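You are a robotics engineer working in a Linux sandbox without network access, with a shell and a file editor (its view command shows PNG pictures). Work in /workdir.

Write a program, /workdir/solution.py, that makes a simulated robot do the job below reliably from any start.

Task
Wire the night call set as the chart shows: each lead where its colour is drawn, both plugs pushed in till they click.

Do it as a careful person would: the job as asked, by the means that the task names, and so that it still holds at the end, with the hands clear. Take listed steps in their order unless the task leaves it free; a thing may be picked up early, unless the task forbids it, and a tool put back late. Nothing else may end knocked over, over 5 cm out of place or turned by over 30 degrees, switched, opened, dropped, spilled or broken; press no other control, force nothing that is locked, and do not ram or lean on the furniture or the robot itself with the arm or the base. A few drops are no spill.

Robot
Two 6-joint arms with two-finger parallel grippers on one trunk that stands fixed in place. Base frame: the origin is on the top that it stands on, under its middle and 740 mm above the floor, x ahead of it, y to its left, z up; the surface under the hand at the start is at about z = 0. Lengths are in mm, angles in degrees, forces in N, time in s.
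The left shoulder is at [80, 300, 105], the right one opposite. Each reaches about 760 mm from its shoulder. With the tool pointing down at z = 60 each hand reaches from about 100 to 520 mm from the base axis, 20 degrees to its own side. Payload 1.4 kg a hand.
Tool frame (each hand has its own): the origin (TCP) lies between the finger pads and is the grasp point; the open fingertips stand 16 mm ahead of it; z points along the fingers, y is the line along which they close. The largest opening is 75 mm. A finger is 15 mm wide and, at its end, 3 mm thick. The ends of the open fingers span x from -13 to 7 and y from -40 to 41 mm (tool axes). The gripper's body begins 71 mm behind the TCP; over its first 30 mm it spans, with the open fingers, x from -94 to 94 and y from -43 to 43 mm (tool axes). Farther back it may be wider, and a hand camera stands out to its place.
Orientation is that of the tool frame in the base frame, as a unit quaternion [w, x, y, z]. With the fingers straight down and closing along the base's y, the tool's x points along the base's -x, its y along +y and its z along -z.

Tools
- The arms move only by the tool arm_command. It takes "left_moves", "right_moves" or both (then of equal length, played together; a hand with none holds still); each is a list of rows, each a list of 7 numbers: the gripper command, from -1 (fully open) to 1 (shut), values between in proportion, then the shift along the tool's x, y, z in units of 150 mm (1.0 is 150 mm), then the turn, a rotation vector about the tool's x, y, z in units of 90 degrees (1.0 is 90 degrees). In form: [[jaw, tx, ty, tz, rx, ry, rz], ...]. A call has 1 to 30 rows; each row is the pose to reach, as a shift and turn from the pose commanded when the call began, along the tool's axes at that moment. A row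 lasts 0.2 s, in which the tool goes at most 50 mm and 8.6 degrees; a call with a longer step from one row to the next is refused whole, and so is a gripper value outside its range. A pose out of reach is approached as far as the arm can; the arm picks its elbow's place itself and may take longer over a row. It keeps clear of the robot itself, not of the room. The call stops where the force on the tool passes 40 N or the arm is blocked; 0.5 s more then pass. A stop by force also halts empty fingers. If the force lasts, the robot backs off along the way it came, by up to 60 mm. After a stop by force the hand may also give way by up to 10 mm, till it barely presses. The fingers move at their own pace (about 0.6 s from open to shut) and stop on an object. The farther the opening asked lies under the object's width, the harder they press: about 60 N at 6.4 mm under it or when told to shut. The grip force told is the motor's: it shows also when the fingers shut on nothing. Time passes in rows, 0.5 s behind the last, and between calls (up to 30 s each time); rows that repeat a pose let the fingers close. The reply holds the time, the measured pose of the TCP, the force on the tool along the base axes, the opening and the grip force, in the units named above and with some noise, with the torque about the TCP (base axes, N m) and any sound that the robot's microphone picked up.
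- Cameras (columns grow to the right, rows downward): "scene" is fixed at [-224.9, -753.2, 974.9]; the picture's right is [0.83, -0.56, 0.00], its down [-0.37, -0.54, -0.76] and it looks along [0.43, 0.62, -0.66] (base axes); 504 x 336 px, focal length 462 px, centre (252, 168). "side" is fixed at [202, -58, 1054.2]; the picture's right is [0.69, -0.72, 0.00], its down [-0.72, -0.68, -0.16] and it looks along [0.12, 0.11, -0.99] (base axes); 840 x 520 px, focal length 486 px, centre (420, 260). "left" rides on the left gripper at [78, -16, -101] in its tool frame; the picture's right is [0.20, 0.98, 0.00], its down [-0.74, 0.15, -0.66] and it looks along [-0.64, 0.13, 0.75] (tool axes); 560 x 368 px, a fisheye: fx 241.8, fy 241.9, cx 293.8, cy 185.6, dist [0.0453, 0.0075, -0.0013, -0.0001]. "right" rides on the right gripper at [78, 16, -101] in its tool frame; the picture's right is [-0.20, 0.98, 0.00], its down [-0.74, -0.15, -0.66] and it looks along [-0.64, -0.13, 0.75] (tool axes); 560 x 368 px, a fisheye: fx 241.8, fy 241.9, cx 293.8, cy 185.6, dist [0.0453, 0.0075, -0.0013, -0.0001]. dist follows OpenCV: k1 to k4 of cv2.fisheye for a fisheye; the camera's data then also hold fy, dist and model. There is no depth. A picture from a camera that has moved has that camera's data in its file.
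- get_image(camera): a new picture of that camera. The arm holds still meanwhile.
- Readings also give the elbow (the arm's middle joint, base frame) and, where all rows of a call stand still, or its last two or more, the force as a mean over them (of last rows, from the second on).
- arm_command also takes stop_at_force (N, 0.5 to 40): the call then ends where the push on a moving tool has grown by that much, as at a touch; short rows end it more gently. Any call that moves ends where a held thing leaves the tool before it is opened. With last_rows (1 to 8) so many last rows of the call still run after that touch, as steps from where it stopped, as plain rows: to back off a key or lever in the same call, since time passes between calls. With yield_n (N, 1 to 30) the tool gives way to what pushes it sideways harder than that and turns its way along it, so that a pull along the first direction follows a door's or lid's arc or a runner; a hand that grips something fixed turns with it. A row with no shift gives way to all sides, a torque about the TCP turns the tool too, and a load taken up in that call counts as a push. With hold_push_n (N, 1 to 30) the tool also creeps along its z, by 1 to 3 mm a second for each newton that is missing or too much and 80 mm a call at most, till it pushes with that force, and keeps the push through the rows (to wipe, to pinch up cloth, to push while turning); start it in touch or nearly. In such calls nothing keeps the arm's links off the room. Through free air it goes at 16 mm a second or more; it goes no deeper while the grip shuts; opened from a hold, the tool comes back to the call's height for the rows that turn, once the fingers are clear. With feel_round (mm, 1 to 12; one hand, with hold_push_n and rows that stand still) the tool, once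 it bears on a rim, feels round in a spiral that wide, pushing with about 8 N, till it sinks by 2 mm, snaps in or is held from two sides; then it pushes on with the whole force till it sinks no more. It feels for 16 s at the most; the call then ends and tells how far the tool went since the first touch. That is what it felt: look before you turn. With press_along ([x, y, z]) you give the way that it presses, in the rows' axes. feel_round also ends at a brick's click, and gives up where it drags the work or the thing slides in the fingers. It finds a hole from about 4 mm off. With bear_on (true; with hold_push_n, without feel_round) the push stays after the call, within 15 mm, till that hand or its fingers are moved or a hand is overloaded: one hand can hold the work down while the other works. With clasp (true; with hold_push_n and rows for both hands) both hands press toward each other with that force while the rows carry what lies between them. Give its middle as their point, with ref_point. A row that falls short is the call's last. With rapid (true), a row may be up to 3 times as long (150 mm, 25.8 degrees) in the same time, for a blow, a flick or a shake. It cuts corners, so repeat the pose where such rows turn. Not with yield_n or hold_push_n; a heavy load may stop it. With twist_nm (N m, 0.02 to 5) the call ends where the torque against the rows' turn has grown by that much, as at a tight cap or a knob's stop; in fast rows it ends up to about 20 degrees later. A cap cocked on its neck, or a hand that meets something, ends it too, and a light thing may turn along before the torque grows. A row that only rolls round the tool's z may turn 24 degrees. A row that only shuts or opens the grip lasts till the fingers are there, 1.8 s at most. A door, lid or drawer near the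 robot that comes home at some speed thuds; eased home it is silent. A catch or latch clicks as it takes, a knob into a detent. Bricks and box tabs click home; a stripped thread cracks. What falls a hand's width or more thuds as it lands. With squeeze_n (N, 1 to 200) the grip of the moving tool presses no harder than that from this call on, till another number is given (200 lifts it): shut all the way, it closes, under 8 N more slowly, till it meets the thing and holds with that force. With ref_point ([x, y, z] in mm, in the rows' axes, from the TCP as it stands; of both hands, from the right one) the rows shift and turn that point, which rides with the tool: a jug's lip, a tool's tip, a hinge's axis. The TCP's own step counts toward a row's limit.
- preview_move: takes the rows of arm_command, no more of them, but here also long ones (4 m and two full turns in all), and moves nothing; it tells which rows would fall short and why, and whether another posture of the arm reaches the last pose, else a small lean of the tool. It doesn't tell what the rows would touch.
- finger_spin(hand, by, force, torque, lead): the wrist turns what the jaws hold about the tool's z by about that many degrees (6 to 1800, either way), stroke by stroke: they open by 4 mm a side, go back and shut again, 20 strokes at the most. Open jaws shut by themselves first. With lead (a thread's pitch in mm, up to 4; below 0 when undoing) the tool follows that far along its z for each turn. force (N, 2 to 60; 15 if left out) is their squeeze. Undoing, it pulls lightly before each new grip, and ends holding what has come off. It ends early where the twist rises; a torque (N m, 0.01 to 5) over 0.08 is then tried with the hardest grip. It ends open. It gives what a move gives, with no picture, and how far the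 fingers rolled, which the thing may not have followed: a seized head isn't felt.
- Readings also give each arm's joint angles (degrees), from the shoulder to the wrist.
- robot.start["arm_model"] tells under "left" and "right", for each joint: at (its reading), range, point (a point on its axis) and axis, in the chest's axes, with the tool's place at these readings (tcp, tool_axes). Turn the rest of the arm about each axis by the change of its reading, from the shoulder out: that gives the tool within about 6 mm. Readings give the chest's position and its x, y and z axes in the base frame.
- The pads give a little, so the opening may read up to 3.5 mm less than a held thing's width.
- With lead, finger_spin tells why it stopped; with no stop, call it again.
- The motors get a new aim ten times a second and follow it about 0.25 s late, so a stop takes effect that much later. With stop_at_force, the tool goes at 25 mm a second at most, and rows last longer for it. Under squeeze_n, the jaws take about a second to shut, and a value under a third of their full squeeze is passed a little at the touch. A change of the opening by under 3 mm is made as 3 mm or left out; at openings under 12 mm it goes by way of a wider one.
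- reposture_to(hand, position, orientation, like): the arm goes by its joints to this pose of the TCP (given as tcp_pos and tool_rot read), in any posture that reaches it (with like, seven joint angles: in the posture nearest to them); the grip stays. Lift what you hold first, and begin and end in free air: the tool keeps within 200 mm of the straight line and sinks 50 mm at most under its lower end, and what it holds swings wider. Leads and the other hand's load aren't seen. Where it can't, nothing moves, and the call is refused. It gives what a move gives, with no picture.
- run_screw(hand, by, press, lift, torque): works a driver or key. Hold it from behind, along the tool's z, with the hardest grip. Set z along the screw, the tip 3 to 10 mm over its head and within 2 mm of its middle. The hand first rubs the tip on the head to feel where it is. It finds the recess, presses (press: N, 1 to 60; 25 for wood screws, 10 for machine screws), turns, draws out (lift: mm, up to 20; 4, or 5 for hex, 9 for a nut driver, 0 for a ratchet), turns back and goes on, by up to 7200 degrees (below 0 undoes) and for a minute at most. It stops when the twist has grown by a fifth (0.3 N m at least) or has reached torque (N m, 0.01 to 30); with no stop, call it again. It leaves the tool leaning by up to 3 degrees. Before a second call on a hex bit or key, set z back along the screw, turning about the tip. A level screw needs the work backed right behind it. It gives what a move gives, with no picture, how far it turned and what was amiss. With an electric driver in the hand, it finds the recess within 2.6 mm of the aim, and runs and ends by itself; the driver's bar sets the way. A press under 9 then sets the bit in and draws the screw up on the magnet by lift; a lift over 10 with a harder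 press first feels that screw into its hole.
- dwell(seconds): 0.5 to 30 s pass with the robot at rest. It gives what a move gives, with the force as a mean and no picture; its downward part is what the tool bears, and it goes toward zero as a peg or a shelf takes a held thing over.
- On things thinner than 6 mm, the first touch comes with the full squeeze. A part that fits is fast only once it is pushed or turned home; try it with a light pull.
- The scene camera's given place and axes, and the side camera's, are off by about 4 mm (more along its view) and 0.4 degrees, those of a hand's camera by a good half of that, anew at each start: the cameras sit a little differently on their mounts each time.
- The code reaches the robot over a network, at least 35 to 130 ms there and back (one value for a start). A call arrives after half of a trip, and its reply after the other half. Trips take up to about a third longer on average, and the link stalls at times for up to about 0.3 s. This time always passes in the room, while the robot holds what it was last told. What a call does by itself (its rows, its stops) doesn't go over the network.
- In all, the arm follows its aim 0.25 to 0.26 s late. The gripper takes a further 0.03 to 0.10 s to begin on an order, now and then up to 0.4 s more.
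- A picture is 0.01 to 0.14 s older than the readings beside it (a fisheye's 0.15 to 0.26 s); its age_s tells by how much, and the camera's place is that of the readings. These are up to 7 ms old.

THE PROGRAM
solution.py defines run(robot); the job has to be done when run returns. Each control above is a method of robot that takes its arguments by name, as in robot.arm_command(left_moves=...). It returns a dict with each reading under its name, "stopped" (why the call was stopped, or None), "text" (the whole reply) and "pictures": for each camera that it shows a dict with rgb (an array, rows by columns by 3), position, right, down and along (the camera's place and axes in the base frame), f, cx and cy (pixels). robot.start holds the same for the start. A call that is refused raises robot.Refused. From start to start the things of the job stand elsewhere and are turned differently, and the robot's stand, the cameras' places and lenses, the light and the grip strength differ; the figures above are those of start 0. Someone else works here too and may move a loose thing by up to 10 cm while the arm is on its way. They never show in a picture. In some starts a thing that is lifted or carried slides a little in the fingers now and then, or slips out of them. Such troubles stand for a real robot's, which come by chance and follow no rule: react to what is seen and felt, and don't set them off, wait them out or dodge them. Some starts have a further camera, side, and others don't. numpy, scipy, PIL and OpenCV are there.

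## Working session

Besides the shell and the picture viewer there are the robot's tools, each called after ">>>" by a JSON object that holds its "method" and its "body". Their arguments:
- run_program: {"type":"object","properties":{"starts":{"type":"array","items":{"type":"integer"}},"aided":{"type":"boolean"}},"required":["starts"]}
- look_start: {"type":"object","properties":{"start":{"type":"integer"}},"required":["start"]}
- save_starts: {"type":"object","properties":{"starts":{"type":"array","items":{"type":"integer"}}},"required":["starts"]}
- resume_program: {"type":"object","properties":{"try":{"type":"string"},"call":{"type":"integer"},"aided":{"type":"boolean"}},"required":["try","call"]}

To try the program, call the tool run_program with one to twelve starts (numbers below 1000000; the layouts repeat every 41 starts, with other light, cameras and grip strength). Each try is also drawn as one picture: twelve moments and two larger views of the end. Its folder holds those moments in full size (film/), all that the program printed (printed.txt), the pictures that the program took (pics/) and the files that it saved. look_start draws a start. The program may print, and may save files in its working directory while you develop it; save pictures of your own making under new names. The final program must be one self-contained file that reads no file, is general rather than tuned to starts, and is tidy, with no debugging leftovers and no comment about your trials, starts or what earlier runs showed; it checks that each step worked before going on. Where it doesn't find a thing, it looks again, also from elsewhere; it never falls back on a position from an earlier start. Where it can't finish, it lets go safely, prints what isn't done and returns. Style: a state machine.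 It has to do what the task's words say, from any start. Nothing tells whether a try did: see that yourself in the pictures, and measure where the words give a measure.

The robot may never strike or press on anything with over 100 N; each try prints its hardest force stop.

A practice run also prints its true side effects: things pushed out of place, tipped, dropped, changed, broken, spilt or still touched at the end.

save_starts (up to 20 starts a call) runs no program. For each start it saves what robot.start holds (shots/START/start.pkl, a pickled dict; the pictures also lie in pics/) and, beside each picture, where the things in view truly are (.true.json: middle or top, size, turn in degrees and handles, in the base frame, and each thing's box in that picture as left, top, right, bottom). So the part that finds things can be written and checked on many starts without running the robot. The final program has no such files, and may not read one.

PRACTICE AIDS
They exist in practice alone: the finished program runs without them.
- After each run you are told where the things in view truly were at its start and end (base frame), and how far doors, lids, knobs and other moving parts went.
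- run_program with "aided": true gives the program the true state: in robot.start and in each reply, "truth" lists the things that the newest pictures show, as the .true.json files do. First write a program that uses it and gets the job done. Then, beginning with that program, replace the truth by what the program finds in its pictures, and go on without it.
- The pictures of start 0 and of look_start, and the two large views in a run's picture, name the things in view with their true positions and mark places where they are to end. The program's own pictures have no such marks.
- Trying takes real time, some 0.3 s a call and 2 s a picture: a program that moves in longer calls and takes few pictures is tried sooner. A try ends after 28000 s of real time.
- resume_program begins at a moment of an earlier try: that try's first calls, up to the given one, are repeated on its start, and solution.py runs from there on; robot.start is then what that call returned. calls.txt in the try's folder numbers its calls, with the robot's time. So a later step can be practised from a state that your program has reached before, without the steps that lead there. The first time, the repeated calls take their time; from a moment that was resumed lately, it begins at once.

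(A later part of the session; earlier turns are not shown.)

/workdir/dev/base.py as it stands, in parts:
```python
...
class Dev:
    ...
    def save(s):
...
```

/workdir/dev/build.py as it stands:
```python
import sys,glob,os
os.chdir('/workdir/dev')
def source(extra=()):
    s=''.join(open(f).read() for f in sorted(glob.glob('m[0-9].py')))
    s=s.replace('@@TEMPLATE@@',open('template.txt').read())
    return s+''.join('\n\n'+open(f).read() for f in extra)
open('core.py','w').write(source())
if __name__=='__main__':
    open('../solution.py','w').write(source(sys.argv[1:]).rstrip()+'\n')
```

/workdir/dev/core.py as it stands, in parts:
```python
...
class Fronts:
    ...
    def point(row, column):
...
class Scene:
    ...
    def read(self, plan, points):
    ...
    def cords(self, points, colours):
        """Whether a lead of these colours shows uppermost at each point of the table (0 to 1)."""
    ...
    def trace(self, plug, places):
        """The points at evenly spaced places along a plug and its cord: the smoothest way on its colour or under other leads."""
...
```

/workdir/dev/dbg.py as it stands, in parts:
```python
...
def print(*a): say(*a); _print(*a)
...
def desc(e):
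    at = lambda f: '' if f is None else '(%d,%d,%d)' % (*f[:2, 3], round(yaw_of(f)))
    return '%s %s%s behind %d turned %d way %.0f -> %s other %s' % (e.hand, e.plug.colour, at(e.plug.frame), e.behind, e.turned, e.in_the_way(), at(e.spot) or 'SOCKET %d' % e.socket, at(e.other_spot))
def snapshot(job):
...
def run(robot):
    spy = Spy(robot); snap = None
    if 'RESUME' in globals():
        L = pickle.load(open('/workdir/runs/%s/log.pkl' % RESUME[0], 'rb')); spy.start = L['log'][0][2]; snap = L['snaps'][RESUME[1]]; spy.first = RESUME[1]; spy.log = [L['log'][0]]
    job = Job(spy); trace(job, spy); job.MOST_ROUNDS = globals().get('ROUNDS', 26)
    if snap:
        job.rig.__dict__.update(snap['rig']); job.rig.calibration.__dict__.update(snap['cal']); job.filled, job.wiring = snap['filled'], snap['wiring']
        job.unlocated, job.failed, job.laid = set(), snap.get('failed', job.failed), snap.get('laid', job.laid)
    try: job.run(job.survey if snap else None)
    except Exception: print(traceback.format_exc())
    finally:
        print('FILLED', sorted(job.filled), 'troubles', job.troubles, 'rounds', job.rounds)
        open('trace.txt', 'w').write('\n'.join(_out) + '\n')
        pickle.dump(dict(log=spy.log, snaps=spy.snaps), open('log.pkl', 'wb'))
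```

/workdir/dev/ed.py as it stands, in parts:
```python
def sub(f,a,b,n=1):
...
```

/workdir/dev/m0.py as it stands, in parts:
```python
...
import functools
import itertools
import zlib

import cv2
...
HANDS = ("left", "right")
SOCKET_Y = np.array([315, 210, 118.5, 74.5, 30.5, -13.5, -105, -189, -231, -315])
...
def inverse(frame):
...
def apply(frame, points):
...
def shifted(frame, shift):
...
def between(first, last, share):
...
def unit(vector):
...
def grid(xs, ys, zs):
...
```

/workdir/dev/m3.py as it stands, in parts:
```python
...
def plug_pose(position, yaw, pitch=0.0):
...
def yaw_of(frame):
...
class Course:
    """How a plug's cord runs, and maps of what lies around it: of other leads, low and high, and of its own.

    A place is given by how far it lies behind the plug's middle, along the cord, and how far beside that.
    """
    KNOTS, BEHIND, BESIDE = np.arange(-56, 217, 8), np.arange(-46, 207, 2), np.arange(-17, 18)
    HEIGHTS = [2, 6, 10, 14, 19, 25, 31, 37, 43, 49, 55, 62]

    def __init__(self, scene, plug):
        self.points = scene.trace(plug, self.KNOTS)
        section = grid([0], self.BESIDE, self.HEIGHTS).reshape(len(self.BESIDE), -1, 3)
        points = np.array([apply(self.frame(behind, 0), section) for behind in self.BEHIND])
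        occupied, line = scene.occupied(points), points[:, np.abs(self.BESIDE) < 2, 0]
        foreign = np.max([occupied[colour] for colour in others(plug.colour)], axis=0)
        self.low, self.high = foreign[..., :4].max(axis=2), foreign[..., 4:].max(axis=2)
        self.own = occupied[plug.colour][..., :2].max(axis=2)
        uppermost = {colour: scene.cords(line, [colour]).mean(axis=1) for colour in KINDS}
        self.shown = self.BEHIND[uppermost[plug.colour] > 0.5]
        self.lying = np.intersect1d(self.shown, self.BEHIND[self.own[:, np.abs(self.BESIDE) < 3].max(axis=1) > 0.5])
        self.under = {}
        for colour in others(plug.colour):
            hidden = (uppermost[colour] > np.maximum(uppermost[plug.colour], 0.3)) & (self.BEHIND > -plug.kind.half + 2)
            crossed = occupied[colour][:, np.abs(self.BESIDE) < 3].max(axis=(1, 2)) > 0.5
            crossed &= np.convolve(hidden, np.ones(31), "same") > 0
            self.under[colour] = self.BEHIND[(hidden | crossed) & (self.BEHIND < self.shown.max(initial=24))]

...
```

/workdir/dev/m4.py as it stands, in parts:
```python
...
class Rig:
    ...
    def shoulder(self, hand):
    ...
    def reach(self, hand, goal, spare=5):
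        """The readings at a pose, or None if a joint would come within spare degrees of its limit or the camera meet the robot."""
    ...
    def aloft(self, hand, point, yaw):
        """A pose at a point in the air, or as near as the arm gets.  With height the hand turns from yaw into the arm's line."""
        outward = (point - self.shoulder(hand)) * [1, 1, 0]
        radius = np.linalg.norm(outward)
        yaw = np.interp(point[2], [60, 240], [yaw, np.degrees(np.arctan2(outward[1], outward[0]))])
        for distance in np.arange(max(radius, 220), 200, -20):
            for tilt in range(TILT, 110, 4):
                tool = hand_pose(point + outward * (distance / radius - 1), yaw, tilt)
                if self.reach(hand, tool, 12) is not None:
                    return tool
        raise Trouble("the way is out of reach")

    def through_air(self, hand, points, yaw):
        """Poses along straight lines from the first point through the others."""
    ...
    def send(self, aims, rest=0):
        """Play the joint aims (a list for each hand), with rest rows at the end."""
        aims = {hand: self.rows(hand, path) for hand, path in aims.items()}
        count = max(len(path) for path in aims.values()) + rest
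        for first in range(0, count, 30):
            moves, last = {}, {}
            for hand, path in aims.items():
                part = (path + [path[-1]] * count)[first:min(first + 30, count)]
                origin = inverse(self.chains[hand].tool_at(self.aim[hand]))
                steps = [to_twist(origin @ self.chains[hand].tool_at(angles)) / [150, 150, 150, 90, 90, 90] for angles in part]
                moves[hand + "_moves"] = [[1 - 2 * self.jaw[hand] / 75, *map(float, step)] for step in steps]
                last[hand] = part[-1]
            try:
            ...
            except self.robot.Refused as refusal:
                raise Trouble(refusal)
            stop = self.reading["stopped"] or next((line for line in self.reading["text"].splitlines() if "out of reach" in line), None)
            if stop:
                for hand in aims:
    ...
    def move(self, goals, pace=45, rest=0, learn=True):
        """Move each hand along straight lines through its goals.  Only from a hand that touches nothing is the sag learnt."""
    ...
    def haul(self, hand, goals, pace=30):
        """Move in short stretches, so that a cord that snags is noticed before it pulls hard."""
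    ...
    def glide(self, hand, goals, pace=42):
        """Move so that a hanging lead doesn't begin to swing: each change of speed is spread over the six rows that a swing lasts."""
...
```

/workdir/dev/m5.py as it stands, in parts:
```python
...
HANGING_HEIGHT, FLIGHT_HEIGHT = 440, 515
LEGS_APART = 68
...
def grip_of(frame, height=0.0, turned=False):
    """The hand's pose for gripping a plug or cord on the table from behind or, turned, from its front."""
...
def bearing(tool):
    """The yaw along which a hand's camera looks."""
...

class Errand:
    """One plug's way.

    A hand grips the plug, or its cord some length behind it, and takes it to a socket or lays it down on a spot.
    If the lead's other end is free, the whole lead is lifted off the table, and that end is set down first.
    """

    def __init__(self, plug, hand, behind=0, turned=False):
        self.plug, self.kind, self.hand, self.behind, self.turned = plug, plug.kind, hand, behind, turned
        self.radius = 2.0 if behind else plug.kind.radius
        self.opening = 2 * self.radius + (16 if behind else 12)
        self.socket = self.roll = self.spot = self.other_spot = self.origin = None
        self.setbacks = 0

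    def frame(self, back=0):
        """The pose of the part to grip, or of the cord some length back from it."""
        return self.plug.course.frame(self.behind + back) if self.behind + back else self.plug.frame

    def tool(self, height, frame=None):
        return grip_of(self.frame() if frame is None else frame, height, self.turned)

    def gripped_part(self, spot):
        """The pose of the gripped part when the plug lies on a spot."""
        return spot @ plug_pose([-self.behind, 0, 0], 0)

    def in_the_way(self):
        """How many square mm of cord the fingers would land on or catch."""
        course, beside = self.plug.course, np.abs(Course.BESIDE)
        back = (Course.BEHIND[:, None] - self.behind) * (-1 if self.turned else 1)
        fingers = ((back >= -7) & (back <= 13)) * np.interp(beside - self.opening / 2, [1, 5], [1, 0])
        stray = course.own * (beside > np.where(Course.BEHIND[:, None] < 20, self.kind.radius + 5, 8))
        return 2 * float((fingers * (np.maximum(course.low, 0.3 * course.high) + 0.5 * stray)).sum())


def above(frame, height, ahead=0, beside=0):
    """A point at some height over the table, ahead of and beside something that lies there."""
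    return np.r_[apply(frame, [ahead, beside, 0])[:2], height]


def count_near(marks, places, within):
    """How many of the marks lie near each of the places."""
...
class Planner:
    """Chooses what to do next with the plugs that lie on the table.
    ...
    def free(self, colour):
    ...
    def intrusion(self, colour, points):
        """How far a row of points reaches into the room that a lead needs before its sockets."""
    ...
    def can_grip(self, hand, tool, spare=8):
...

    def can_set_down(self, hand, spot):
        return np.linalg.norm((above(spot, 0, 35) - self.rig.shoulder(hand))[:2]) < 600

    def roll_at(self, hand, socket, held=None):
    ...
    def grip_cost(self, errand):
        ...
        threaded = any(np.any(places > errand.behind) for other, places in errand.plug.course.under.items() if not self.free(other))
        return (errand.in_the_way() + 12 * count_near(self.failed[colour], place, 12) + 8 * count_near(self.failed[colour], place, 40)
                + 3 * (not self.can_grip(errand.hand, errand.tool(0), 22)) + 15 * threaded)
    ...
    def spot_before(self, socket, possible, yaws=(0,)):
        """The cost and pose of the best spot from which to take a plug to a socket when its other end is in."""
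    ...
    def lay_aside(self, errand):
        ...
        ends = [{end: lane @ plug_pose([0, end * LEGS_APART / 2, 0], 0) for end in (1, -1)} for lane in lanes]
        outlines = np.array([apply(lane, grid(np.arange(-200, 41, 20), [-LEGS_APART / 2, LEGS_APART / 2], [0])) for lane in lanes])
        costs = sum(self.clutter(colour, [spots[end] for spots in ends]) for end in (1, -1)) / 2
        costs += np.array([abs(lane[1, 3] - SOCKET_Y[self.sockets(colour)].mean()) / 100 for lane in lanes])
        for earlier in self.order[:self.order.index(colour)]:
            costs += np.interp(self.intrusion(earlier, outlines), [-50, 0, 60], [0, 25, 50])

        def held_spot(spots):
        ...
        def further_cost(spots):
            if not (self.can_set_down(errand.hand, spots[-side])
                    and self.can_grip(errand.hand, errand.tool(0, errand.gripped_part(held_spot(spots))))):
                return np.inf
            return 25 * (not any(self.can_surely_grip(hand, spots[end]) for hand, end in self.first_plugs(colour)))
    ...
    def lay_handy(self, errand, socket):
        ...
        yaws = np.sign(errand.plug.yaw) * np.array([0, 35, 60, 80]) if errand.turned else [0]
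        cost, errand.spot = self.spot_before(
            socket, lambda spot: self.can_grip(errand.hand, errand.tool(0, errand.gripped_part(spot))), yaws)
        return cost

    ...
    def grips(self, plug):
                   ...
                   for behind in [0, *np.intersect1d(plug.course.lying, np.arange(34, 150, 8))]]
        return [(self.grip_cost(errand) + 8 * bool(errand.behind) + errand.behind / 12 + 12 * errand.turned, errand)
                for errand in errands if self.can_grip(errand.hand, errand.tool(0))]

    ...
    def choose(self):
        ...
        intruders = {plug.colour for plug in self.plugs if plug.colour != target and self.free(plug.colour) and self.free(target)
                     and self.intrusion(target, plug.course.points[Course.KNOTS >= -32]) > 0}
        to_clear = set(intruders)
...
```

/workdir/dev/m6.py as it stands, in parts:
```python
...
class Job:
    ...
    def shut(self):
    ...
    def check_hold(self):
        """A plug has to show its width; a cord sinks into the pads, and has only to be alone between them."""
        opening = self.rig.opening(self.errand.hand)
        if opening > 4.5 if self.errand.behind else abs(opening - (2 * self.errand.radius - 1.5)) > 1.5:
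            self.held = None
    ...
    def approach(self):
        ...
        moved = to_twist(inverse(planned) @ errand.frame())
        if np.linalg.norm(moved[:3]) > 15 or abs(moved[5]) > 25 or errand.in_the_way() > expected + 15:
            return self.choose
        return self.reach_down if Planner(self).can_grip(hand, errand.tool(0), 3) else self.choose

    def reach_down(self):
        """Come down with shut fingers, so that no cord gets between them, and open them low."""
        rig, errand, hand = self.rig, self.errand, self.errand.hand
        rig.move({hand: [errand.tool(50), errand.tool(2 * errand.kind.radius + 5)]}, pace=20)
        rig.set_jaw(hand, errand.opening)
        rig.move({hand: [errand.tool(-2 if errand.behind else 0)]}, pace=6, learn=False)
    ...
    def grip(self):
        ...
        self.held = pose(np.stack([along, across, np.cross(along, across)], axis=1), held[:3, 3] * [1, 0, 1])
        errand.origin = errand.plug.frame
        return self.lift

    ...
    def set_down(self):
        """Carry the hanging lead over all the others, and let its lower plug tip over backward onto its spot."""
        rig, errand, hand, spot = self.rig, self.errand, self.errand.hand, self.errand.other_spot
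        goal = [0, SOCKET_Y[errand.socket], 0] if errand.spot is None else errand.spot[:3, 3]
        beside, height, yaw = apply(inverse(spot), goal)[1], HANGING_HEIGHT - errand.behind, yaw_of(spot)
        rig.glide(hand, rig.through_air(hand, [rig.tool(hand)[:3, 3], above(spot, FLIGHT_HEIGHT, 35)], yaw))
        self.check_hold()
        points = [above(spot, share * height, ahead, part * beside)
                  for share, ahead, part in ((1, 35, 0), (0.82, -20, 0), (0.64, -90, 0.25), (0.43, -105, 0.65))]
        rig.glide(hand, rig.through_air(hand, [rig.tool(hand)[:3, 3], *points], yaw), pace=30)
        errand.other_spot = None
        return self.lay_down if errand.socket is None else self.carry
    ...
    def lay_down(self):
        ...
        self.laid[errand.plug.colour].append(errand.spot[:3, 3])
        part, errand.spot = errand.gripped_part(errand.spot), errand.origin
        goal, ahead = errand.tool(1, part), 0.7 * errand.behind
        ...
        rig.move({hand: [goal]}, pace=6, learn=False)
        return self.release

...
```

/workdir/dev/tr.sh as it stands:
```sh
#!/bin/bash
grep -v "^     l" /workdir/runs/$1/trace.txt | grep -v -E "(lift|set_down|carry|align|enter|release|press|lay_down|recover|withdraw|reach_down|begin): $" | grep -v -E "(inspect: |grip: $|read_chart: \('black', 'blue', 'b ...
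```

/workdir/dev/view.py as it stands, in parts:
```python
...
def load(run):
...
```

View /tmp/a.png

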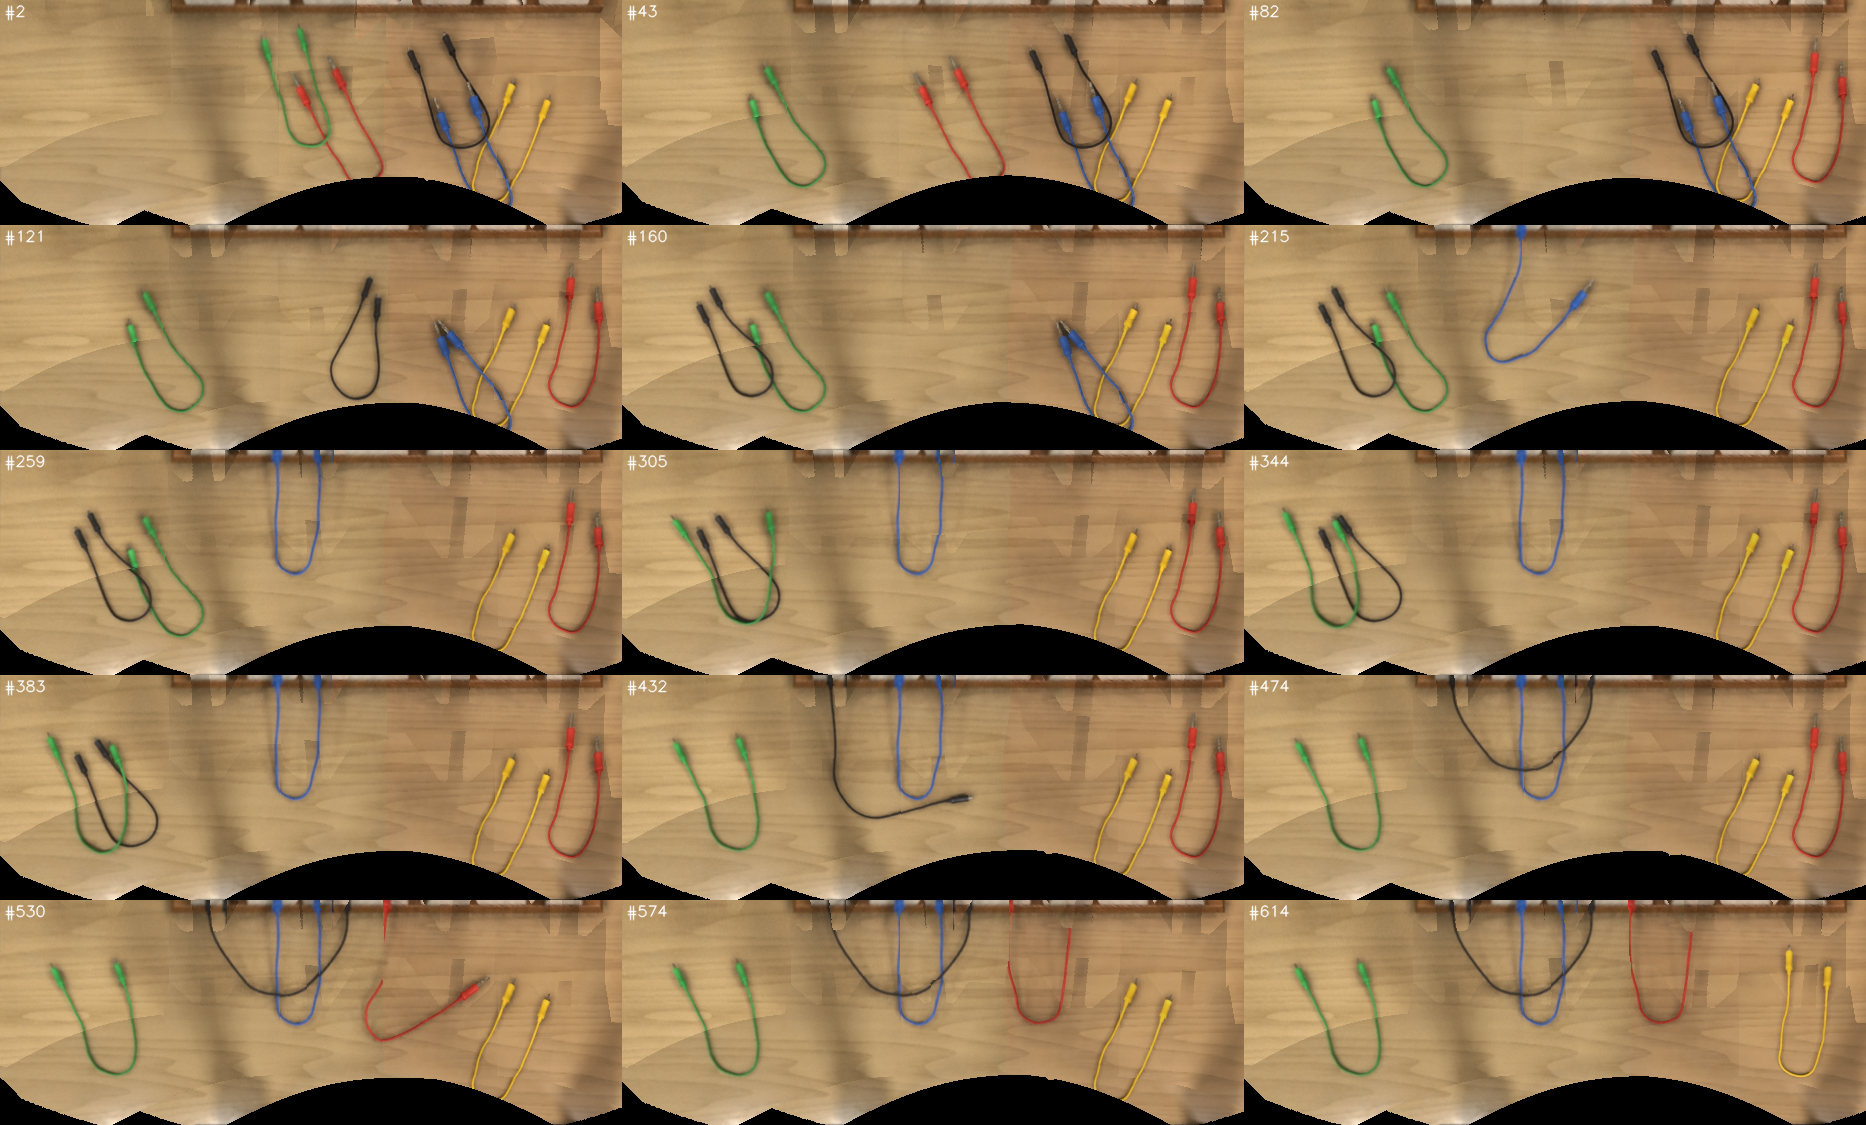

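```bash
cd /workdir/dev; cat > t52.py <<'E'
import re,sys,glob,pickle,numpy as np
np.set_printoptions(precision=0,suppress=True,linewidth=200)
rows=[]
for run in sys.argv[1:]:
  for f in sorted(glob.glob('/workdir/runs/%s*/trace.txt'%run)):
    import os
    cache=f.replace('trace.txt','setpose.npy')
    if not os.path.exists(cache):
        L=pickle.load(open(f.replace('trace.txt','log.pkl'),'rb'))['log']; np.save(cache,[m['set'] for n,k,r,m in L if 'set' in m][-1]); del L
    S=np.load(cache); lines=open(f).read().split('\n'); last=None
    for l in lines:
        m=re.search(r'choose: (\w+) ([a-z]+)\((.*?)\).*behind (\d+).*-> (SOCKET \d|\(.*?\)) other \((.*?)\)',l)
        if 'choose:' in l: last=m
        if 'trouble' in l: last=None
        if 'survey:' in l and last:
            hand,col,_,beh,to,oth=last.groups(); o=np.array(eval(oth),float)
            P=[np.array(eval(p),float) for p in re.findall(col[:3]+r'\(([-\d,]+) f',l)]
            if to[0]=='(':
                t=np.array(eval(to),float)
                if len(P)<2: continue
                P.sort(key=lambda p:np.linalg.norm((p-t)[:2])); p=P[1]
            else:
                if not P: continue
                p=P[0]; t=np.array([0,[315,210,118.5,74.5,30.5,-13.5,-105,-189,-231,-315][int(to[-1])],0])
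            base=(np.linalg.inv(S)@[60,300 if hand=='left' else -300,0,1])[:2]
            r=o[:2]-base; R=np.linalg.norm(r); r/=R
            rows.append((to[0]=='(',*(p-o)[:2],*r,np.cos(np.radians(o[2])),np.sin(np.radians(o[2])),t[1]-o[1]))
            print(f.split('/')[3],hand,col,'to',to,'other',o,'landed',p,'off',p-o,'radial %.0f R %.0f'%(np.degrees(np.arctan2(r[1],r[0])),R),'across %.0f'%(t[1]-o[1]))
            last=None
A=np.array(rows,float)
for k in (1,0):
    B=A[A[:,0]==k]; X=np.r_[np.c_[B[:,3],B[:,5],0*B[:,7]],np.c_[B[:,4],B[:,6],B[:,7]/100]]; y=np.r_[B[:,1],B[:,2]]
    c=np.linalg.lstsq(X,y,rcond=None)[0]; print('park' if k else 'socket',len(B),'radial, ahead, across',c,'rms before %.0f after %.0f'%(y.std(),(y-X@c).std()))
E
python3 t52.py 023 022 | cut -c1-190
```

```text
023_start13 left black to (-90,34,0) other [-90. -34.   0.] landed [-144.  -10.   -1.] off [-54.  24.  -1.] radial -37 R 389 across 68
023_start13 left red to (-90,-41,0) other [ -90. -109.    0.] landed [-110.  -67.  -14.] off [-20.  42. -14.] radial -45 R 439 across 68
023_start13 left green to (-127,498,12) other [-112.  431.   12.] landed [-140.  419.   18.] off [-28. -12.   6.] radial 39 R 369 across 67
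023_start13 right yellow to (-90,-379,0) other [ -90. -311.    0.] landed [-130. -312.    9.] off [-40.  -1.   9.] radial 15 R 333 across -68
023_start13 left blue to SOCKET 1 other [-110.  118.    0.] landed [-126.   93.  -42.] off [-16. -25. -42.] radial -16 R 302 across 92
023_start13 left red to (-90,-154,0) other [-90. -86.   0.] landed [-95. -79. -14.] off [ -5.   7. -14.] radial -43 R 423 across -68
023_start13 left black to SOCKET 3 other [-110.  315.    0.] landed [-151.  279.   63.] off [-41. -36.  63.] radial 21 R 312 across -240
023_start13 left red to SOCKET 5 other [-110. -105.    0.] landed [-122. -102.  -30.] off [-12.   3. -30.] radial -47 R 422 across 92
023_start13 left green to SOCKET 4 other [-110. -189.    0.] landed [-126. -144.  -48.] off [-16.  45. -48.] radial -53 R 486 across 220
023_start13 right yellow to SOCKET 8 other [-110. -315.    0.] landed [-117. -333.  -44.] off [ -7. -18. -44.] radial 16 R 313 across 84
023_start16 left green to (-112,431,12) other [-127.  498.   12.] landed [-174.  456.   17.] off [-47. -42.   5.] radial 42 R 373 across -67
023_start16 right red to (-89,-326,-1) other [ -90. -393.   -1.] landed [-136. -376.    3.] off [-46.  17.   4.] radial -8 R 325 across 67
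023_start16 left black to (-90,34,0) other [-90. -34.   0.] landed [-129.   17.   -5.] off [-39.  51.  -5.] radial -42 R 425 across 68
023_start16 left black to (-107,523,21) other [-132.  586.   21.] landed [-138.  545.   24.] off [ -6. -41.   3.] radial 51 R 434 across -63
023_start16 left blue to SOCKET 1 other [-110.  118.    0.] landed [-114.   93.  -38.] off [ -4. -25. -38.] radial -24 R 325 across 92
023_start16 left green to (-104,615,24) other [-75. 554.  24.] landed [-122.  521.   27.] off [-47. -33.   3.] radial 43 R 449 across 61
023_start16 left green to (-103,601,23) other [-76. 538.  23.] landed [-122.  484.   23.] off [-46. -54.   0.] radial 41 R 438 across 63
023_start16 left black to SOCKET 0 other [-145.   59.    0.] landed [-200.   89.  -85.] off [-55.  30. -85.] radial -36 R 324 across 256
023_start16 right red to SOCKET 5 other [-110. -105.    0.] landed [-145. -145.  -53.] off [-35. -40. -53.] radial 39 R 389 across 92
023_start16 right yellow to (-90,-281,0) other [ -90. -349.    0.] landed [-117. -350.   -2.] off [-27.  -1.  -2.] radial 0 R 322 across 68
023_start16 left green to SOCKET 4 other [-110. -189.    0.] landed [-155. -130.  -48.] off [-45.  59. -48.] radial -56 R 530 across 220
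023_start16 right yellow to SOCKET 9 other [-110. -231.    0.] landed [-146. -199.   45.] off [-36.  32.  45.] radial 21 R 324 across -84
023_start17 right red to (-86,-371,-6) other [ -93. -438.   -6.] landed [-145. -422.  -10.] off [-52.  16.  -4.] radial -23 R 351 across 67
023_start17 left green to (-112,431,12) other [-127.  498.   12.] landed [-136.  456.   16.] off [ -9. -42.   4.] radial 36 R 337 across -67
023_start17 left blue to SOCKET 1 other [-110.  118.    0.] landed [-132.   97.  -30.] off [-22. -21. -30.] radial -32 R 344 across 92
023_start17 left black to SOCKET 0 other [-110.   59.    0.] landed [-145.   98.  -55.] off [-35.  39. -55.] radial -40 R 379 across 256
023_start17 right red to SOCKET 5 other [-110. -105.    0.] landed [-128. -122.  -42.] off [-18. -17. -42.] radial 32 R 361 across 92
023_start17 right yellow to (-90,-349,0) other [ -90. -281.    0.] landed [-162. -280.   12.] off [-72.   1.  12.] radial 3 R 325 across -68
023_start17 left green to SOCKET 4 other [-110. -189.    0.] landed [-155. -143.  -60.] off [-45.  46. -60.] radial -59 R 570 across 220
023_start17 right yellow to SOCKET 9 other [-110. -231.    0.] landed [-131. -207.   40.] off [-21.  24.  40.] radial 12 R 312 across -84
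023_start2 left red to (-131,571,20) other [-108.  508.   20.] landed [-124.  483.   20.] off [-16. -25.   0.] radial 39 R 410 across 63
023_start2 right blue to SOCKET 2 other [-145.  165.    0.] landed [-109.  216.   35.] off [36. 51. 35.] radial 63 R 578 across -46
023_start2 left green to (-120,-176,0) other [-120. -244.    0.] landed [-142. -208.   -4.] off [-22.  36.  -4.] radial -58 R 579 across 68
023_start2 left black to SOCKET 3 other [-110.  315.    0.] landed [-151.  285.   66.] off [-41. -30.  66.] radial 12 R 322 across -240
023_start2 left red to SOCKET 6 other [-110.  -13.    0.] landed [-121.    8.   32.] off [-11.  21.  32.] radial -40 R 409 across -92
023_start2 right green to SOCKET 7 other [-110.   45.    0.] landed [-167.    4.   57.] off [-57. -41.  57.] radial 53 R 494 across -234
023_start2 right yellow to SOCKET 8 other [-110. -315.    0.] landed [-133. -336.  -51.] off [-23. -21. -51.] radial 7 R 298 across 84
023_start5 left green to (-127,498,12) other [-112.  431.   12.] landed [-161.  404.    6.] off [-49. -27.  -6.] radial 32 R 341 across 67
023_start5 left red to (-104,615,24) other [-75. 554.  24.] landed [-101.  531.   28.] off [-26. -23.   4.] radial 43 R 445 across 61
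023_start5 left blue to SOCKET 1 other [-110.  118.    0.] landed [-107.   95.  -35.] off [  3. -23. -35.] radial -24 R 320 across 92
023_start5 left black to SOCKET 0 other [-85.  44.   0.] landed [-117.   85.  -49.] off [-32.  41. -49.] radial -33 R 377 across 271
023_start5 left red to SOCKET 6 other [-110.  -13.    0.] landed [-127.   10.   35.] off [-17.  23.  35.] radial -42 R 392 across -92
023_start5 left green to SOCKET 4 other [-110. -189.    0.] landed [-143. -150.  -47.] off [-33.  39. -47.] radial -57 R 527 across 220
023_start5 right yellow to SOCKET 8 other [-110. -315.    0.] landed [-146. -344.  -55.] off [-36. -29. -55.] radial 7 R 295 across 84
023_start8 left red to (-120,-266,0) other [-120. -334.    0.] landed [-145. -297.   -6.] off [-25.  37.  -6.] radial -67 R 582 across 68
023_start8 left blue to SOCKET 1 other [-110.  103.    0.] landed [-136.   89.  -38.] off [-26. -14. -38.] radial -22 R 260 across 107
023_start8 left green to (-112,431,12) other [-127.  498.   12.] landed [-141.  464.   22.] off [-14. -34.  10.] radial 53 R 373 across -67
023_start8 left black to (-90,-34,0) other [-90.  34.   0.] landed [-145.   55.  -62.] off [-55.  21. -62.] radial -32 R 309 across -68
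023_start8 left black to SOCKET 3 other [-110.  315.    0.] landed [-143.  220.   -6.] off [-33. -95.  -6.] radial 26 R 267 across -240
023_start8 right yellow to (-116,-371,-6) other [-123. -438.   -6.] landed [-189. -444.  -32.] off [-66.  -6. -26.] radial -9 R 250 across 67
park 23 radial, ahead, across [-47.   1.   4.] rms before 30 after 14
socket 27 radial, ahead, across [-17. -12.   8.] rms before 32 after 25
```

```bash
cd /workdir/dev; mkdir -p old/v23; cp m?.py old/v23/; cat ed.py; cat > p1.py <<'E'
from ed import *
# out of reach: only the last row matters
sub('m0.py', "import itertools\n", "import itertools\nimport re\n")
sub('m4.py', '''            stop = self.reading["stopped"] or next((line for line in self.reading["text"].splitlines() if "out of reach" in line), None)
''', '''            short = re.search(r"out of reach[^(\\n]*\\b%d\\b.*" % len(part), self.reading["text"])
            stop = self.reading["stopped"] or short and short.group()
''')
sub('m4.py', '''        yaw = np.interp(point[2], [60, 240], [yaw, np.degrees(np.arctan2(outward[1], outward[0]))])
''', '''        line = np.degrees(np.arctan2(outward[1], outward[0]))
        yaw = np.interp(point[2], [60, 240], [np.clip(yaw, line - 95, line + 95), line])
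''')
# course: wider maps, and its line
sub('m3.py', "np.arange(-46, 207, 2), np.arange(-17, 18)", "np.arange(-46, 207, 2), np.arange(-26, 27)")
sub('m3.py', '''        self.under = {}
''', '''        self.line = line[(self.BEHIND > -plug.kind.tip) & (self.BEHIND < self.shown.max(initial=24)), 1]
        self.under = {}
''')
between('m5.py', 'class Errand:', 'def above(', '''class Errand:
    """One plug's way.

    A hand grips the plug, or its cord some length behind it, and takes it to a socket or lays it down on a spot.
    If the lead's other end is free, the whole lead is lifted off the table, and that end is set down first.
    The hand comes from behind or, turned, from the front.  It may come askew: the fingers then turn the plug as they shut.
    """

    def __init__(self, plug, hand, behind=0, turned=False, skew=0):
        self.plug, self.kind, self.hand, self.behind, self.turned, self.skew = plug, plug.kind, hand, behind, turned, skew
        self.radius = 2.0 if behind else plug.kind.radius
        self.opening = 2 * self.radius + (16 if behind else 12) + 0.35 * abs(skew)
        self.socket = self.roll = self.spot = self.other_spot = self.origin = None
        self.setbacks = 0

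    def frame(self, back=0):
        """The pose of the part to grip, or of the cord some length back from it."""
        return self.plug.course.frame(self.behind + back) if self.behind + back else self.plug.frame

    def tool(self, height):
        return grip_of(self.frame() @ plug_pose([0, 0, 0], self.skew), height, self.turned)

    def laying(self, spot, height):
        """The hand's pose that has the plug on a spot."""
        return grip_of(spot @ plug_pose([-self.behind, 0, 0], 0), height, self.turned)

    def under_fingers(self, points):
        """Whether the fingers land on or catch each point (0 to 1), given from the part to grip."""
        ahead, beside, _ = np.moveaxis(apply(plug_pose([0, 0, 0], 180 * self.turned - self.skew), points), -1, 0)
        return (np.abs(ahead + 3) <= 10) * np.interp(np.abs(beside) - self.opening / 2, [1, 5], [1, 0])

    def in_the_way(self):
        """How many square mm of cord show where the fingers come."""
        course = self.plug.course
        fingers = self.under_fingers(grid(self.behind - Course.BEHIND, Course.BESIDE, [0])).reshape(course.low.shape)
        stray = course.own * (np.abs(Course.BESIDE) > np.where(Course.BEHIND[:, None] < 20, self.kind.radius + 5, 8))
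        return 2 * float((fingers * (np.maximum(course.low, 0.3 * course.high) + 0.5 * stray)).sum())


''')
sub('m5.py', '''        return (errand.in_the_way() + 12 *''', '''        caught = sum(errand.under_fingers(apply(inverse(errand.frame()), plug.course.line)).sum() for plug in self.plugs if plug.colour != colour)
        return (max(errand.in_the_way(), 6 * caught) + 12 *''')
sub('m5.py', '''    def can_set_down(self, hand, spot):
        return np.linalg.norm((above(spot, 0, 35) - self.rig.shoulder(hand))[:2]) < 600
''', '''    def hover(self, hand, spot):
        """The place over which a hand holds a hanging lead, so that the lower plug comes to lie on a spot."""
        return shifted(spot, 35 * unit((spot[:3, 3] - self.rig.shoulder(hand)) * [1, 1, 0]))

    def can_set_down(self, hand, spot):
        return np.linalg.norm((above(self.hover(hand, spot), 0, 25) - self.rig.shoulder(hand))[:2]) < 625
''')
sub('m5.py', '''            if not (self.can_set_down(errand.hand, spots[-side])
                    and self.can_grip(errand.hand, errand.tool(0, errand.gripped_part(held_spot(spots))))):
''', '''            if not (self.can_set_down(errand.hand, spots[-side]) and self.can_grip(errand.hand, errand.laying(held_spot(spots), 0))):
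''')
sub('m5.py', '''        cost, errand.spot = self.spot_before(
            socket, lambda spot: self.can_grip(errand.hand, errand.tool(0, errand.gripped_part(spot))), yaws)
''', '''        cost, errand.spot = self.spot_before(socket, lambda spot: self.can_grip(errand.hand, errand.laying(spot, 0)), yaws)
''')
sub('m5.py', '''        return [(self.grip_cost(errand) + 8 * bool(errand.behind) + errand.behind / 12 + 12 * errand.turned, errand)
''', '''        errands += [Errand(plug, hand, skew=skew) for hand in HANDS for skew in (-36, -18, 18, 36)]
        return [(self.grip_cost(errand) + 8 * bool(errand.behind) + errand.behind / 12 + 12 * errand.turned + abs(errand.skew) / 4, errand)
''')
sub('m5.py', "plug.course.points[Course.KNOTS >= -32]) > 0}", "plug.course.points[Course.KNOTS >= -32]) > 10}")
sub('m6.py', "if opening > 4.5 if self.errand.behind else abs(opening - (2 * self.errand.radius - 1.5)) > 1.5:", "if abs(opening - (2 * self.errand.radius - 1.5)) > (2 if self.errand.behind else 1.5):")
sub('m6.py', '''        """A plug has to show its width; a cord sinks into the pads, and has only to be alone between them."""
''', '''        """What is held has to show its width, less what it sinks into the pads."""
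''')
sub('m6.py', '''errand.in_the_way() > expected + 15:
            return self.choose
        return self.reach_down if Planner(self).can_grip(hand, errand.tool(0), 3) else self.choose
''', '''errand.in_the_way() > expected + 15:
            return self.think_again
        return self.reach_down if Planner(self).can_grip(hand, errand.tool(0), 3) else self.think_again

    def think_again(self):
        """The close look shows that the grip won't do."""
        self.doubted[self.errand.plug.colour].append(self.errand.frame()[:3, 3])
        return self.choose
''')
sub('m6.py', "errand.origin = errand.plug.frame\n", "errand.origin = errand.plug.frame @ plug_pose([0, 0, 0], errand.skew)\n")
between('m6.py', '''        rig, errand, hand, spot = self.rig, self.errand, self.errand.hand, self.errand.other_spot''', '''        errand.other_spot = None''', '''        rig, errand, hand, spot = self.rig, self.errand, self.errand.hand, self.errand.other_spot
        goal = [0, SOCKET_Y[errand.socket], 0] if errand.spot is None else errand.spot[:3, 3]
        hover, beside, height = Planner(self).hover(hand, spot), apply(inverse(spot), goal)[1], HANGING_HEIGHT - errand.behind
        rig.glide(hand, rig.through_air(hand, [rig.tool(hand)[:3, 3], above(hover, FLIGHT_HEIGHT, 25)], yaw_of(spot)))
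        self.check_hold()
        points = [rig.tool(hand)[:3, 3], above(hover, height, 25), above((hover + spot) / 2, 0.82 * height, -20),
                  above(spot, 0.64 * height, -85, 0.25 * beside), above(spot, 0.43 * height, -105, 0.65 * beside)]
        rig.glide(hand, rig.through_air(hand, points, yaw_of(spot)), pace=30)
''')
between('m6.py', '''        part, errand.spot = errand.gripped_part''', '''        return self.release''', '''        spot, errand.spot, ahead = errand.spot, errand.origin, 0.7 * errand.behind
        goal, points = errand.laying(spot, 2), [rig.tool(hand)[:3, 3], above(spot, 100, ahead - errand.behind - 45)]
        rig.haul(hand, rig.through_air(hand, points, bearing(goal)) + [shifted(goal, ahead * spot[:3, 0] + [0, 0, 15]), shifted(goal, [0, 0, 10])])
        rig.move({hand: [goal]}, pace=4, learn=False)
''')
E
python3 p1.py && grep -n "gripped_part\|doubted\|self.failed" m?.py
```

```text
def sub(f,a,b,n=1):
    s=open(f).read(); assert s.count(a)>=1,(f,a); assert n==0 or s.count(a)==n,(f,a,s.count(a)); open(f,'w').write(s.replace(a,b))
def between(f,a,b,new):
    s=open(f).read(); i=s.index(a); j=s.index(b,i+1); open(f,'w').write(s[:i]+new+s[j:])
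m5.py:135:        self.failed, self.laid = job.failed, job.laid
m5.py:210:        return (max(errand.in_the_way(), 6 * caught) + 12 * count_near(self.failed[colour], place, 12) + 8 * count_near(self.failed[colour], place, 40)
m6.py:15:        self.failed, self.laid = {colour: [] for colour in KINDS}, {colour: [] for colour in KINDS}
m6.py:192:        self.doubted[self.errand.plug.colour].append(self.errand.frame()[:3, 3])
m6.py:386:        self.failed[errand.plug.colour].append(errand.frame()[:3, 3])
```

```bash
cd /workdir/dev; cat > p2.py <<'E'
from ed import *
between('m6.py', '''        if np.linalg.norm(moved[:3]) > 15''', '''    def reach_down''', '''        if (np.linalg.norm(moved[:3]) > 15 or abs(moved[5]) > 25 or errand.in_the_way() > expected + 15
                or not Planner(self).can_grip(hand, errand.tool(0), 3)):
            self.failed[plug.colour].append(planned[:3, 3])
            return self.choose
        return self.reach_down

''')
for f in ('dbg.py','t29.py'):
    sub(f, "behind %d turned %d way", "behind %d turned %d skew %d way"); sub(f, "e.behind, e.turned, e.in_the_way()", "e.behind, e.turned, e.skew, e.in_the_way()")
sub('tr.sh', "s/turned 0 //;", "s/turned 0 //; s/skew 0 //;")
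E
python3 p2.py; python3 t29.py 023_start8,43,100,223,274,477 023_start16,121,259,305,344
```

```text
023_start8 # 43 [] blaL(-68,1,-1) blaR(-69,-68,-1) bluL(-170,-68,-5) bluR(-177,-135,-5) greR(-63,319,-16) greL(-44,384,-15) redR(-145,-297,-6) redL(-120,-264,-7) yelL(-77,-125,15) yelR(-60,-191,16) 
     {'black': {'blue'}}
    5.5+2.1s left blue(-177,-135,-6) behind 0 turned 0 skew 0 way 1 -> SOCKET 2 other (-110,210,0)
023_start8 # 100 [1] blaL(-57,189,148) blaR(-50,74,-68) bluR(-136,89,-38) greR(-63,319,-16) greL(-44,384,-15) redR(-145,-296,-6) redL(-119,-264,-7) yelL(-77,-125,15) yelR(-59,-191,15) 
     {}
    4.8+1.9s left blue(-136,89,-38) behind 0 turned 0 skew 0 way 0 -> SOCKET 2 other 
023_start8 # 223 [1, 2] blaL(-145,55,-62) blaR(-91,-60,-54) greL(-141,464,22) greR(-116,427,24) redR(-145,-296,-6) redL(-120,-264,-7) yelL(-77,-125,15) yelR(-59,-190,15) 
     {}
    4.6+1.8s left black(-91,-60,-54) behind 0 turned 0 skew 0 way 0 -> SOCKET 3 other (-110,315,0)
023_start8 # 274 [1, 2, 3] blaL(-143,220,-6) greL(-141,465,22) greR(-115,428,24) redR(-145,-296,-6) redL(-120,-264,-7) yelL(-77,-125,15) yelR(-59,-192,15) 
     {}
    4.1+1.4s left black(-143,220,-7) behind 0 turned 0 skew -18 way 0 -> SOCKET 0 other 
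023_start8 # 477 [1, 2, 3] blaL(-131,203,-10) greL(-141,464,22) greR(-115,427,23) redR(-145,-296,-6) redL(-120,-264,-7) yelL(-77,-125,15) yelR(-59,-191,15) 
     {}
    4.2+1.8s left black(-131,203,-11) behind 146 turned 1 skew 0 way 0 -> (-110,315,-35) other 
023_start16 # 121 [] blaR(-129,17,-5) blaL(-93,36,-18) bluL(-196,-101,19) bluR(-185,-120,41) greL(-174,456,16) greR(-117,425,28) redL(-94,-326,-5) redR(-136,-376,3) yelL(-147,-217,-23) yelR(-174,-279,-20) 
     {'yellow': {'blue'}}
    5.7+2.5s left blue(-196,-101,20) behind 0 turned 0 skew 0 way 14 -> SOCKET 1 other (-110,133,0)
023_start16 # 259 [1, 2] blaR(-109,522,25) blaL(-138,545,24) greR(-116,425,28) greL(-172,453,16) redR(-136,-375,3) redL(-94,-326,-5) yelL(-147,-217,-23) yelR(-175,-279,-19) 
     {'black': {'green'}}
    4.6+5.1s left green(-116,425,28) behind 0 turned 0 skew 0 way 0 -> (-75,554,24) other (-104,615,24)
023_start16 # 305 [1, 2] blaR(-113,510,34) blaL(-138,545,24) greR(-109,427,10) greL(-120,585,35) redR(-136,-376,3) redL(-95,-326,-5) yelL(-147,-218,-23) yelR(-175,-279,-20) 
     {'black': {'green'}}
    4.6+6.5s left green(-109,427,10) behind 0 turned 0 skew 0 way 0 -> (-75,554,24) other (-104,615,24)
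023_start16 # 344 [1, 2] blaL(-139,545,24) blaR(-114,510,37) greR(-122,521,27) greL(-108,609,24) redL(-94,-326,-5) redR(-136,-376,3) yelL(-147,-218,-23) yelR(-175,-279,-20) 
     {'black': {'green'}}
    4.7+4.5s left green(-108,609,24) behind 0 turned 0 skew 0 way 0 -> (-103,601,23) other (-76,538,23)
```

View /tmp/a.png

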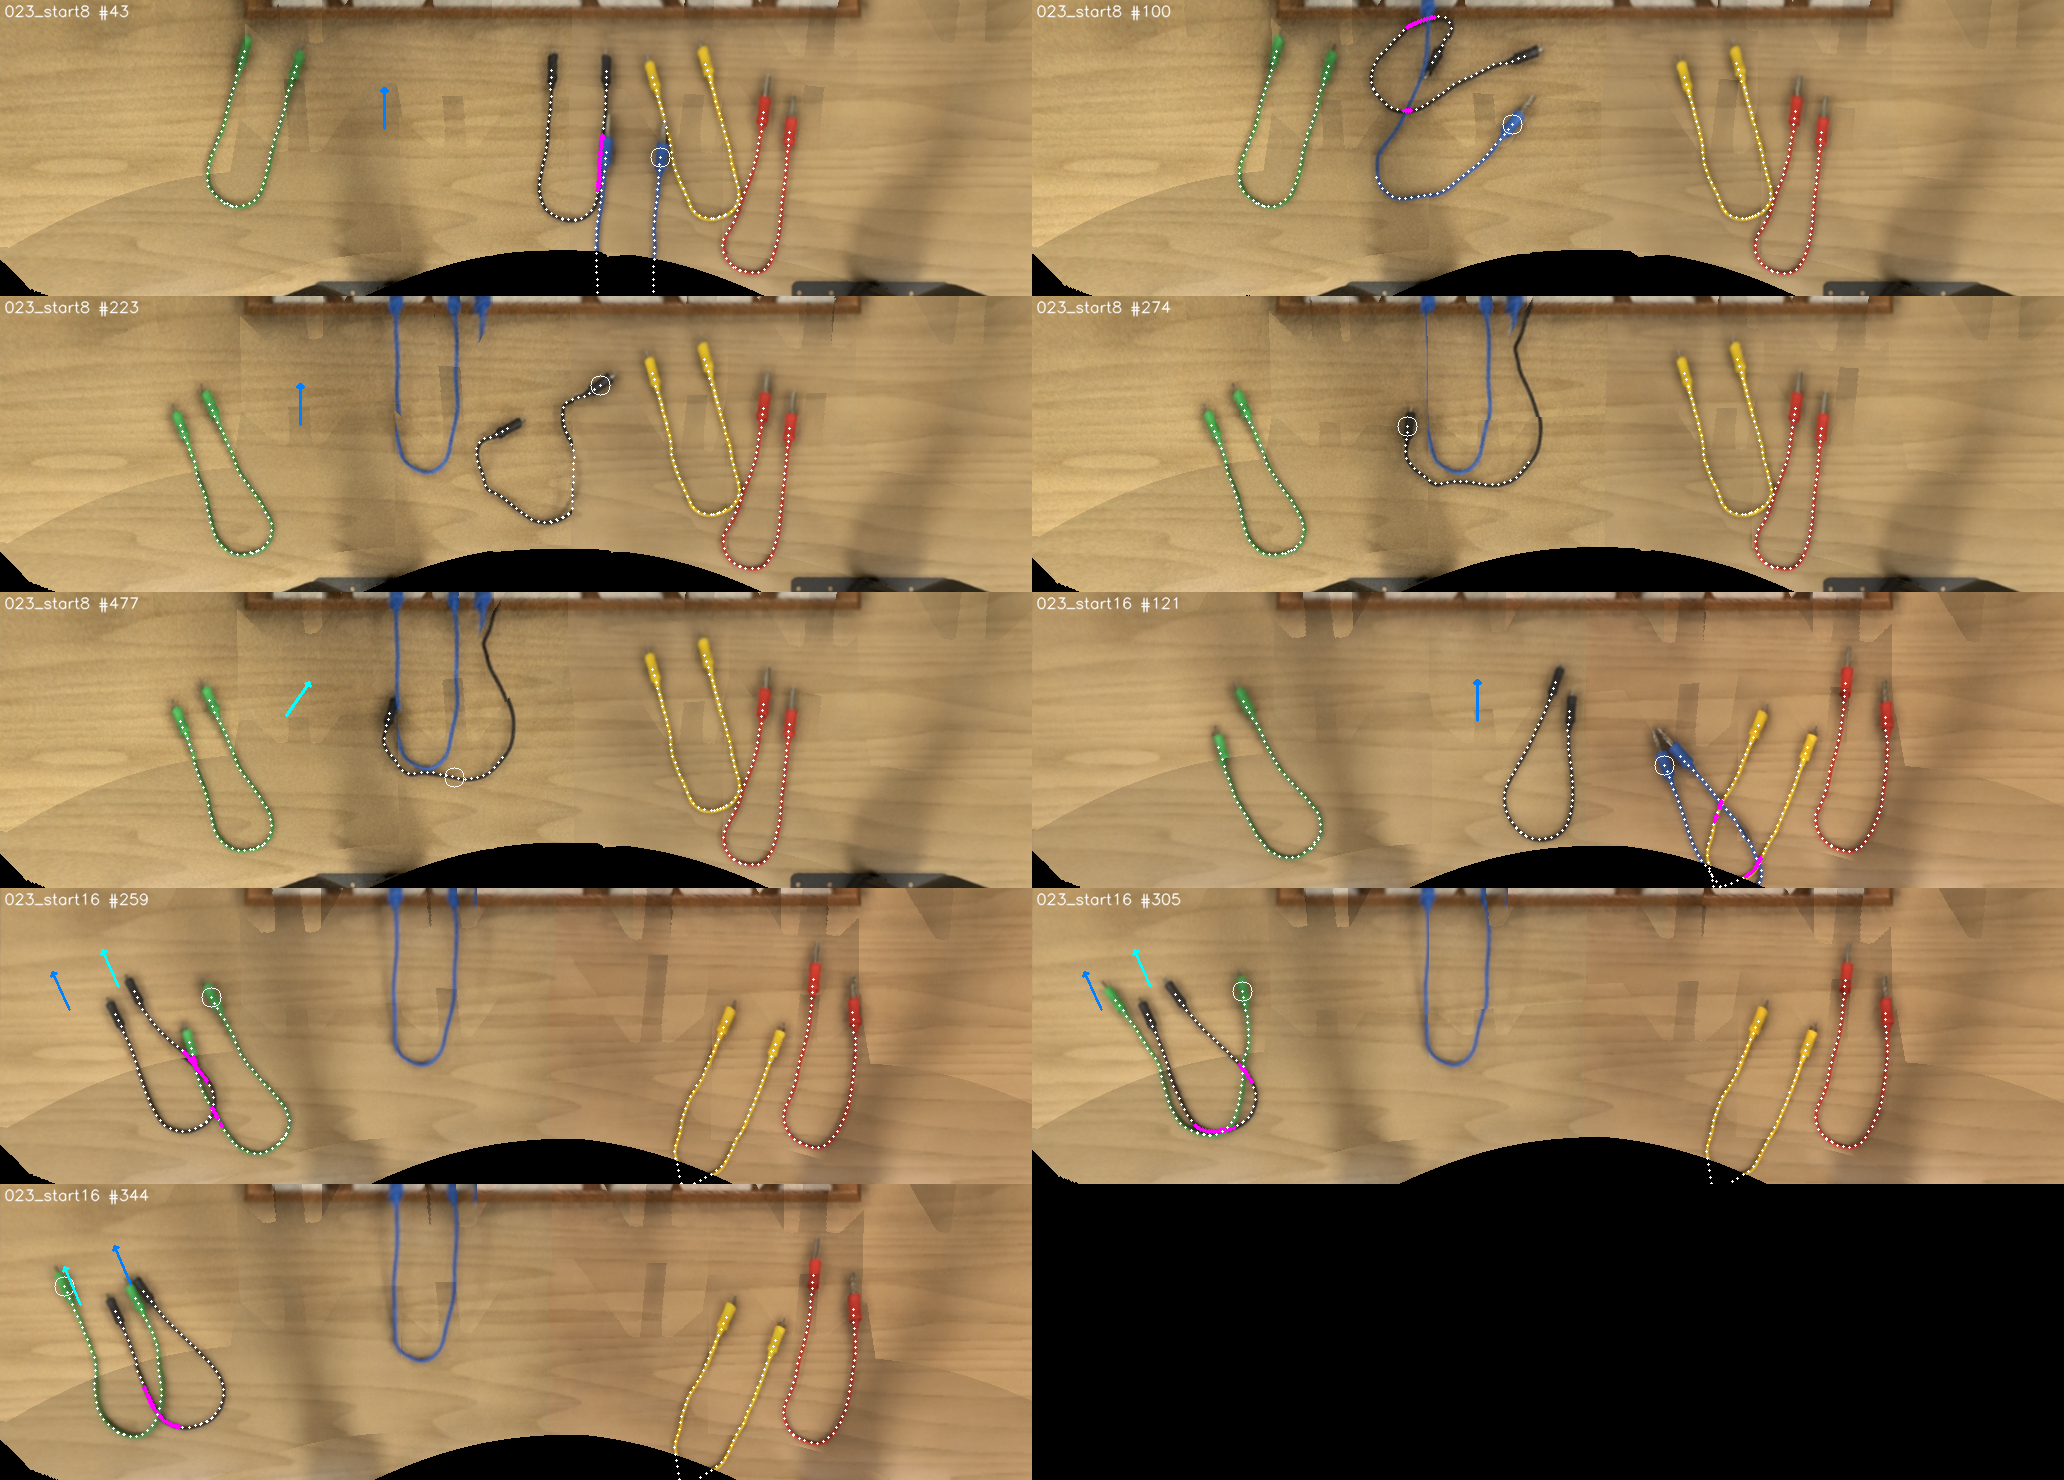

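```bash
cd /workdir/dev; cat > p3.py <<'E'
from ed import *
sub('m5.py', '''        outlines = np.array([apply(lane, grid(np.arange(-200, 41, 20), [-LEGS_APART / 2, LEGS_APART / 2], [0])) for lane in lanes])
''', '''        areas = np.array([apply(lane, grid(np.arange(-200, 41, 4), np.linspace(-0.5, 0.5, 18) * LEGS_APART, [0])) for lane in lanes])
''')
sub('m5.py', '''            costs += np.interp(self.intrusion(earlier, outlines), [-50, 0, 60], [0, 25, 50])
''', '''            costs += np.interp(self.intrusion(earlier, areas), [-50, 0, 60], [0, 25, 50])
            costs += 40 * ((self.scene.cords(areas, [earlier]) > 0.5).sum(axis=1) > 10) * self.free(earlier)
''')
sub('dbg.py', "'ROUNDS', 26", "'ROUNDS', 32")
E
python3 p3.py; python3 t29.py 023_start16,259,305 | grep skew; python3 build.py dbg.py
```

```text
    4.6+6.7s left green(-116,425,28) behind 0 turned 0 skew 0 way 0 -> (-86,371,6) other (-93,438,6)
    4.7+8.2s left green(-120,585,35) behind 0 turned 0 skew 0 way 0 -> (-90,-161,0) other (-90,-229,0)
```

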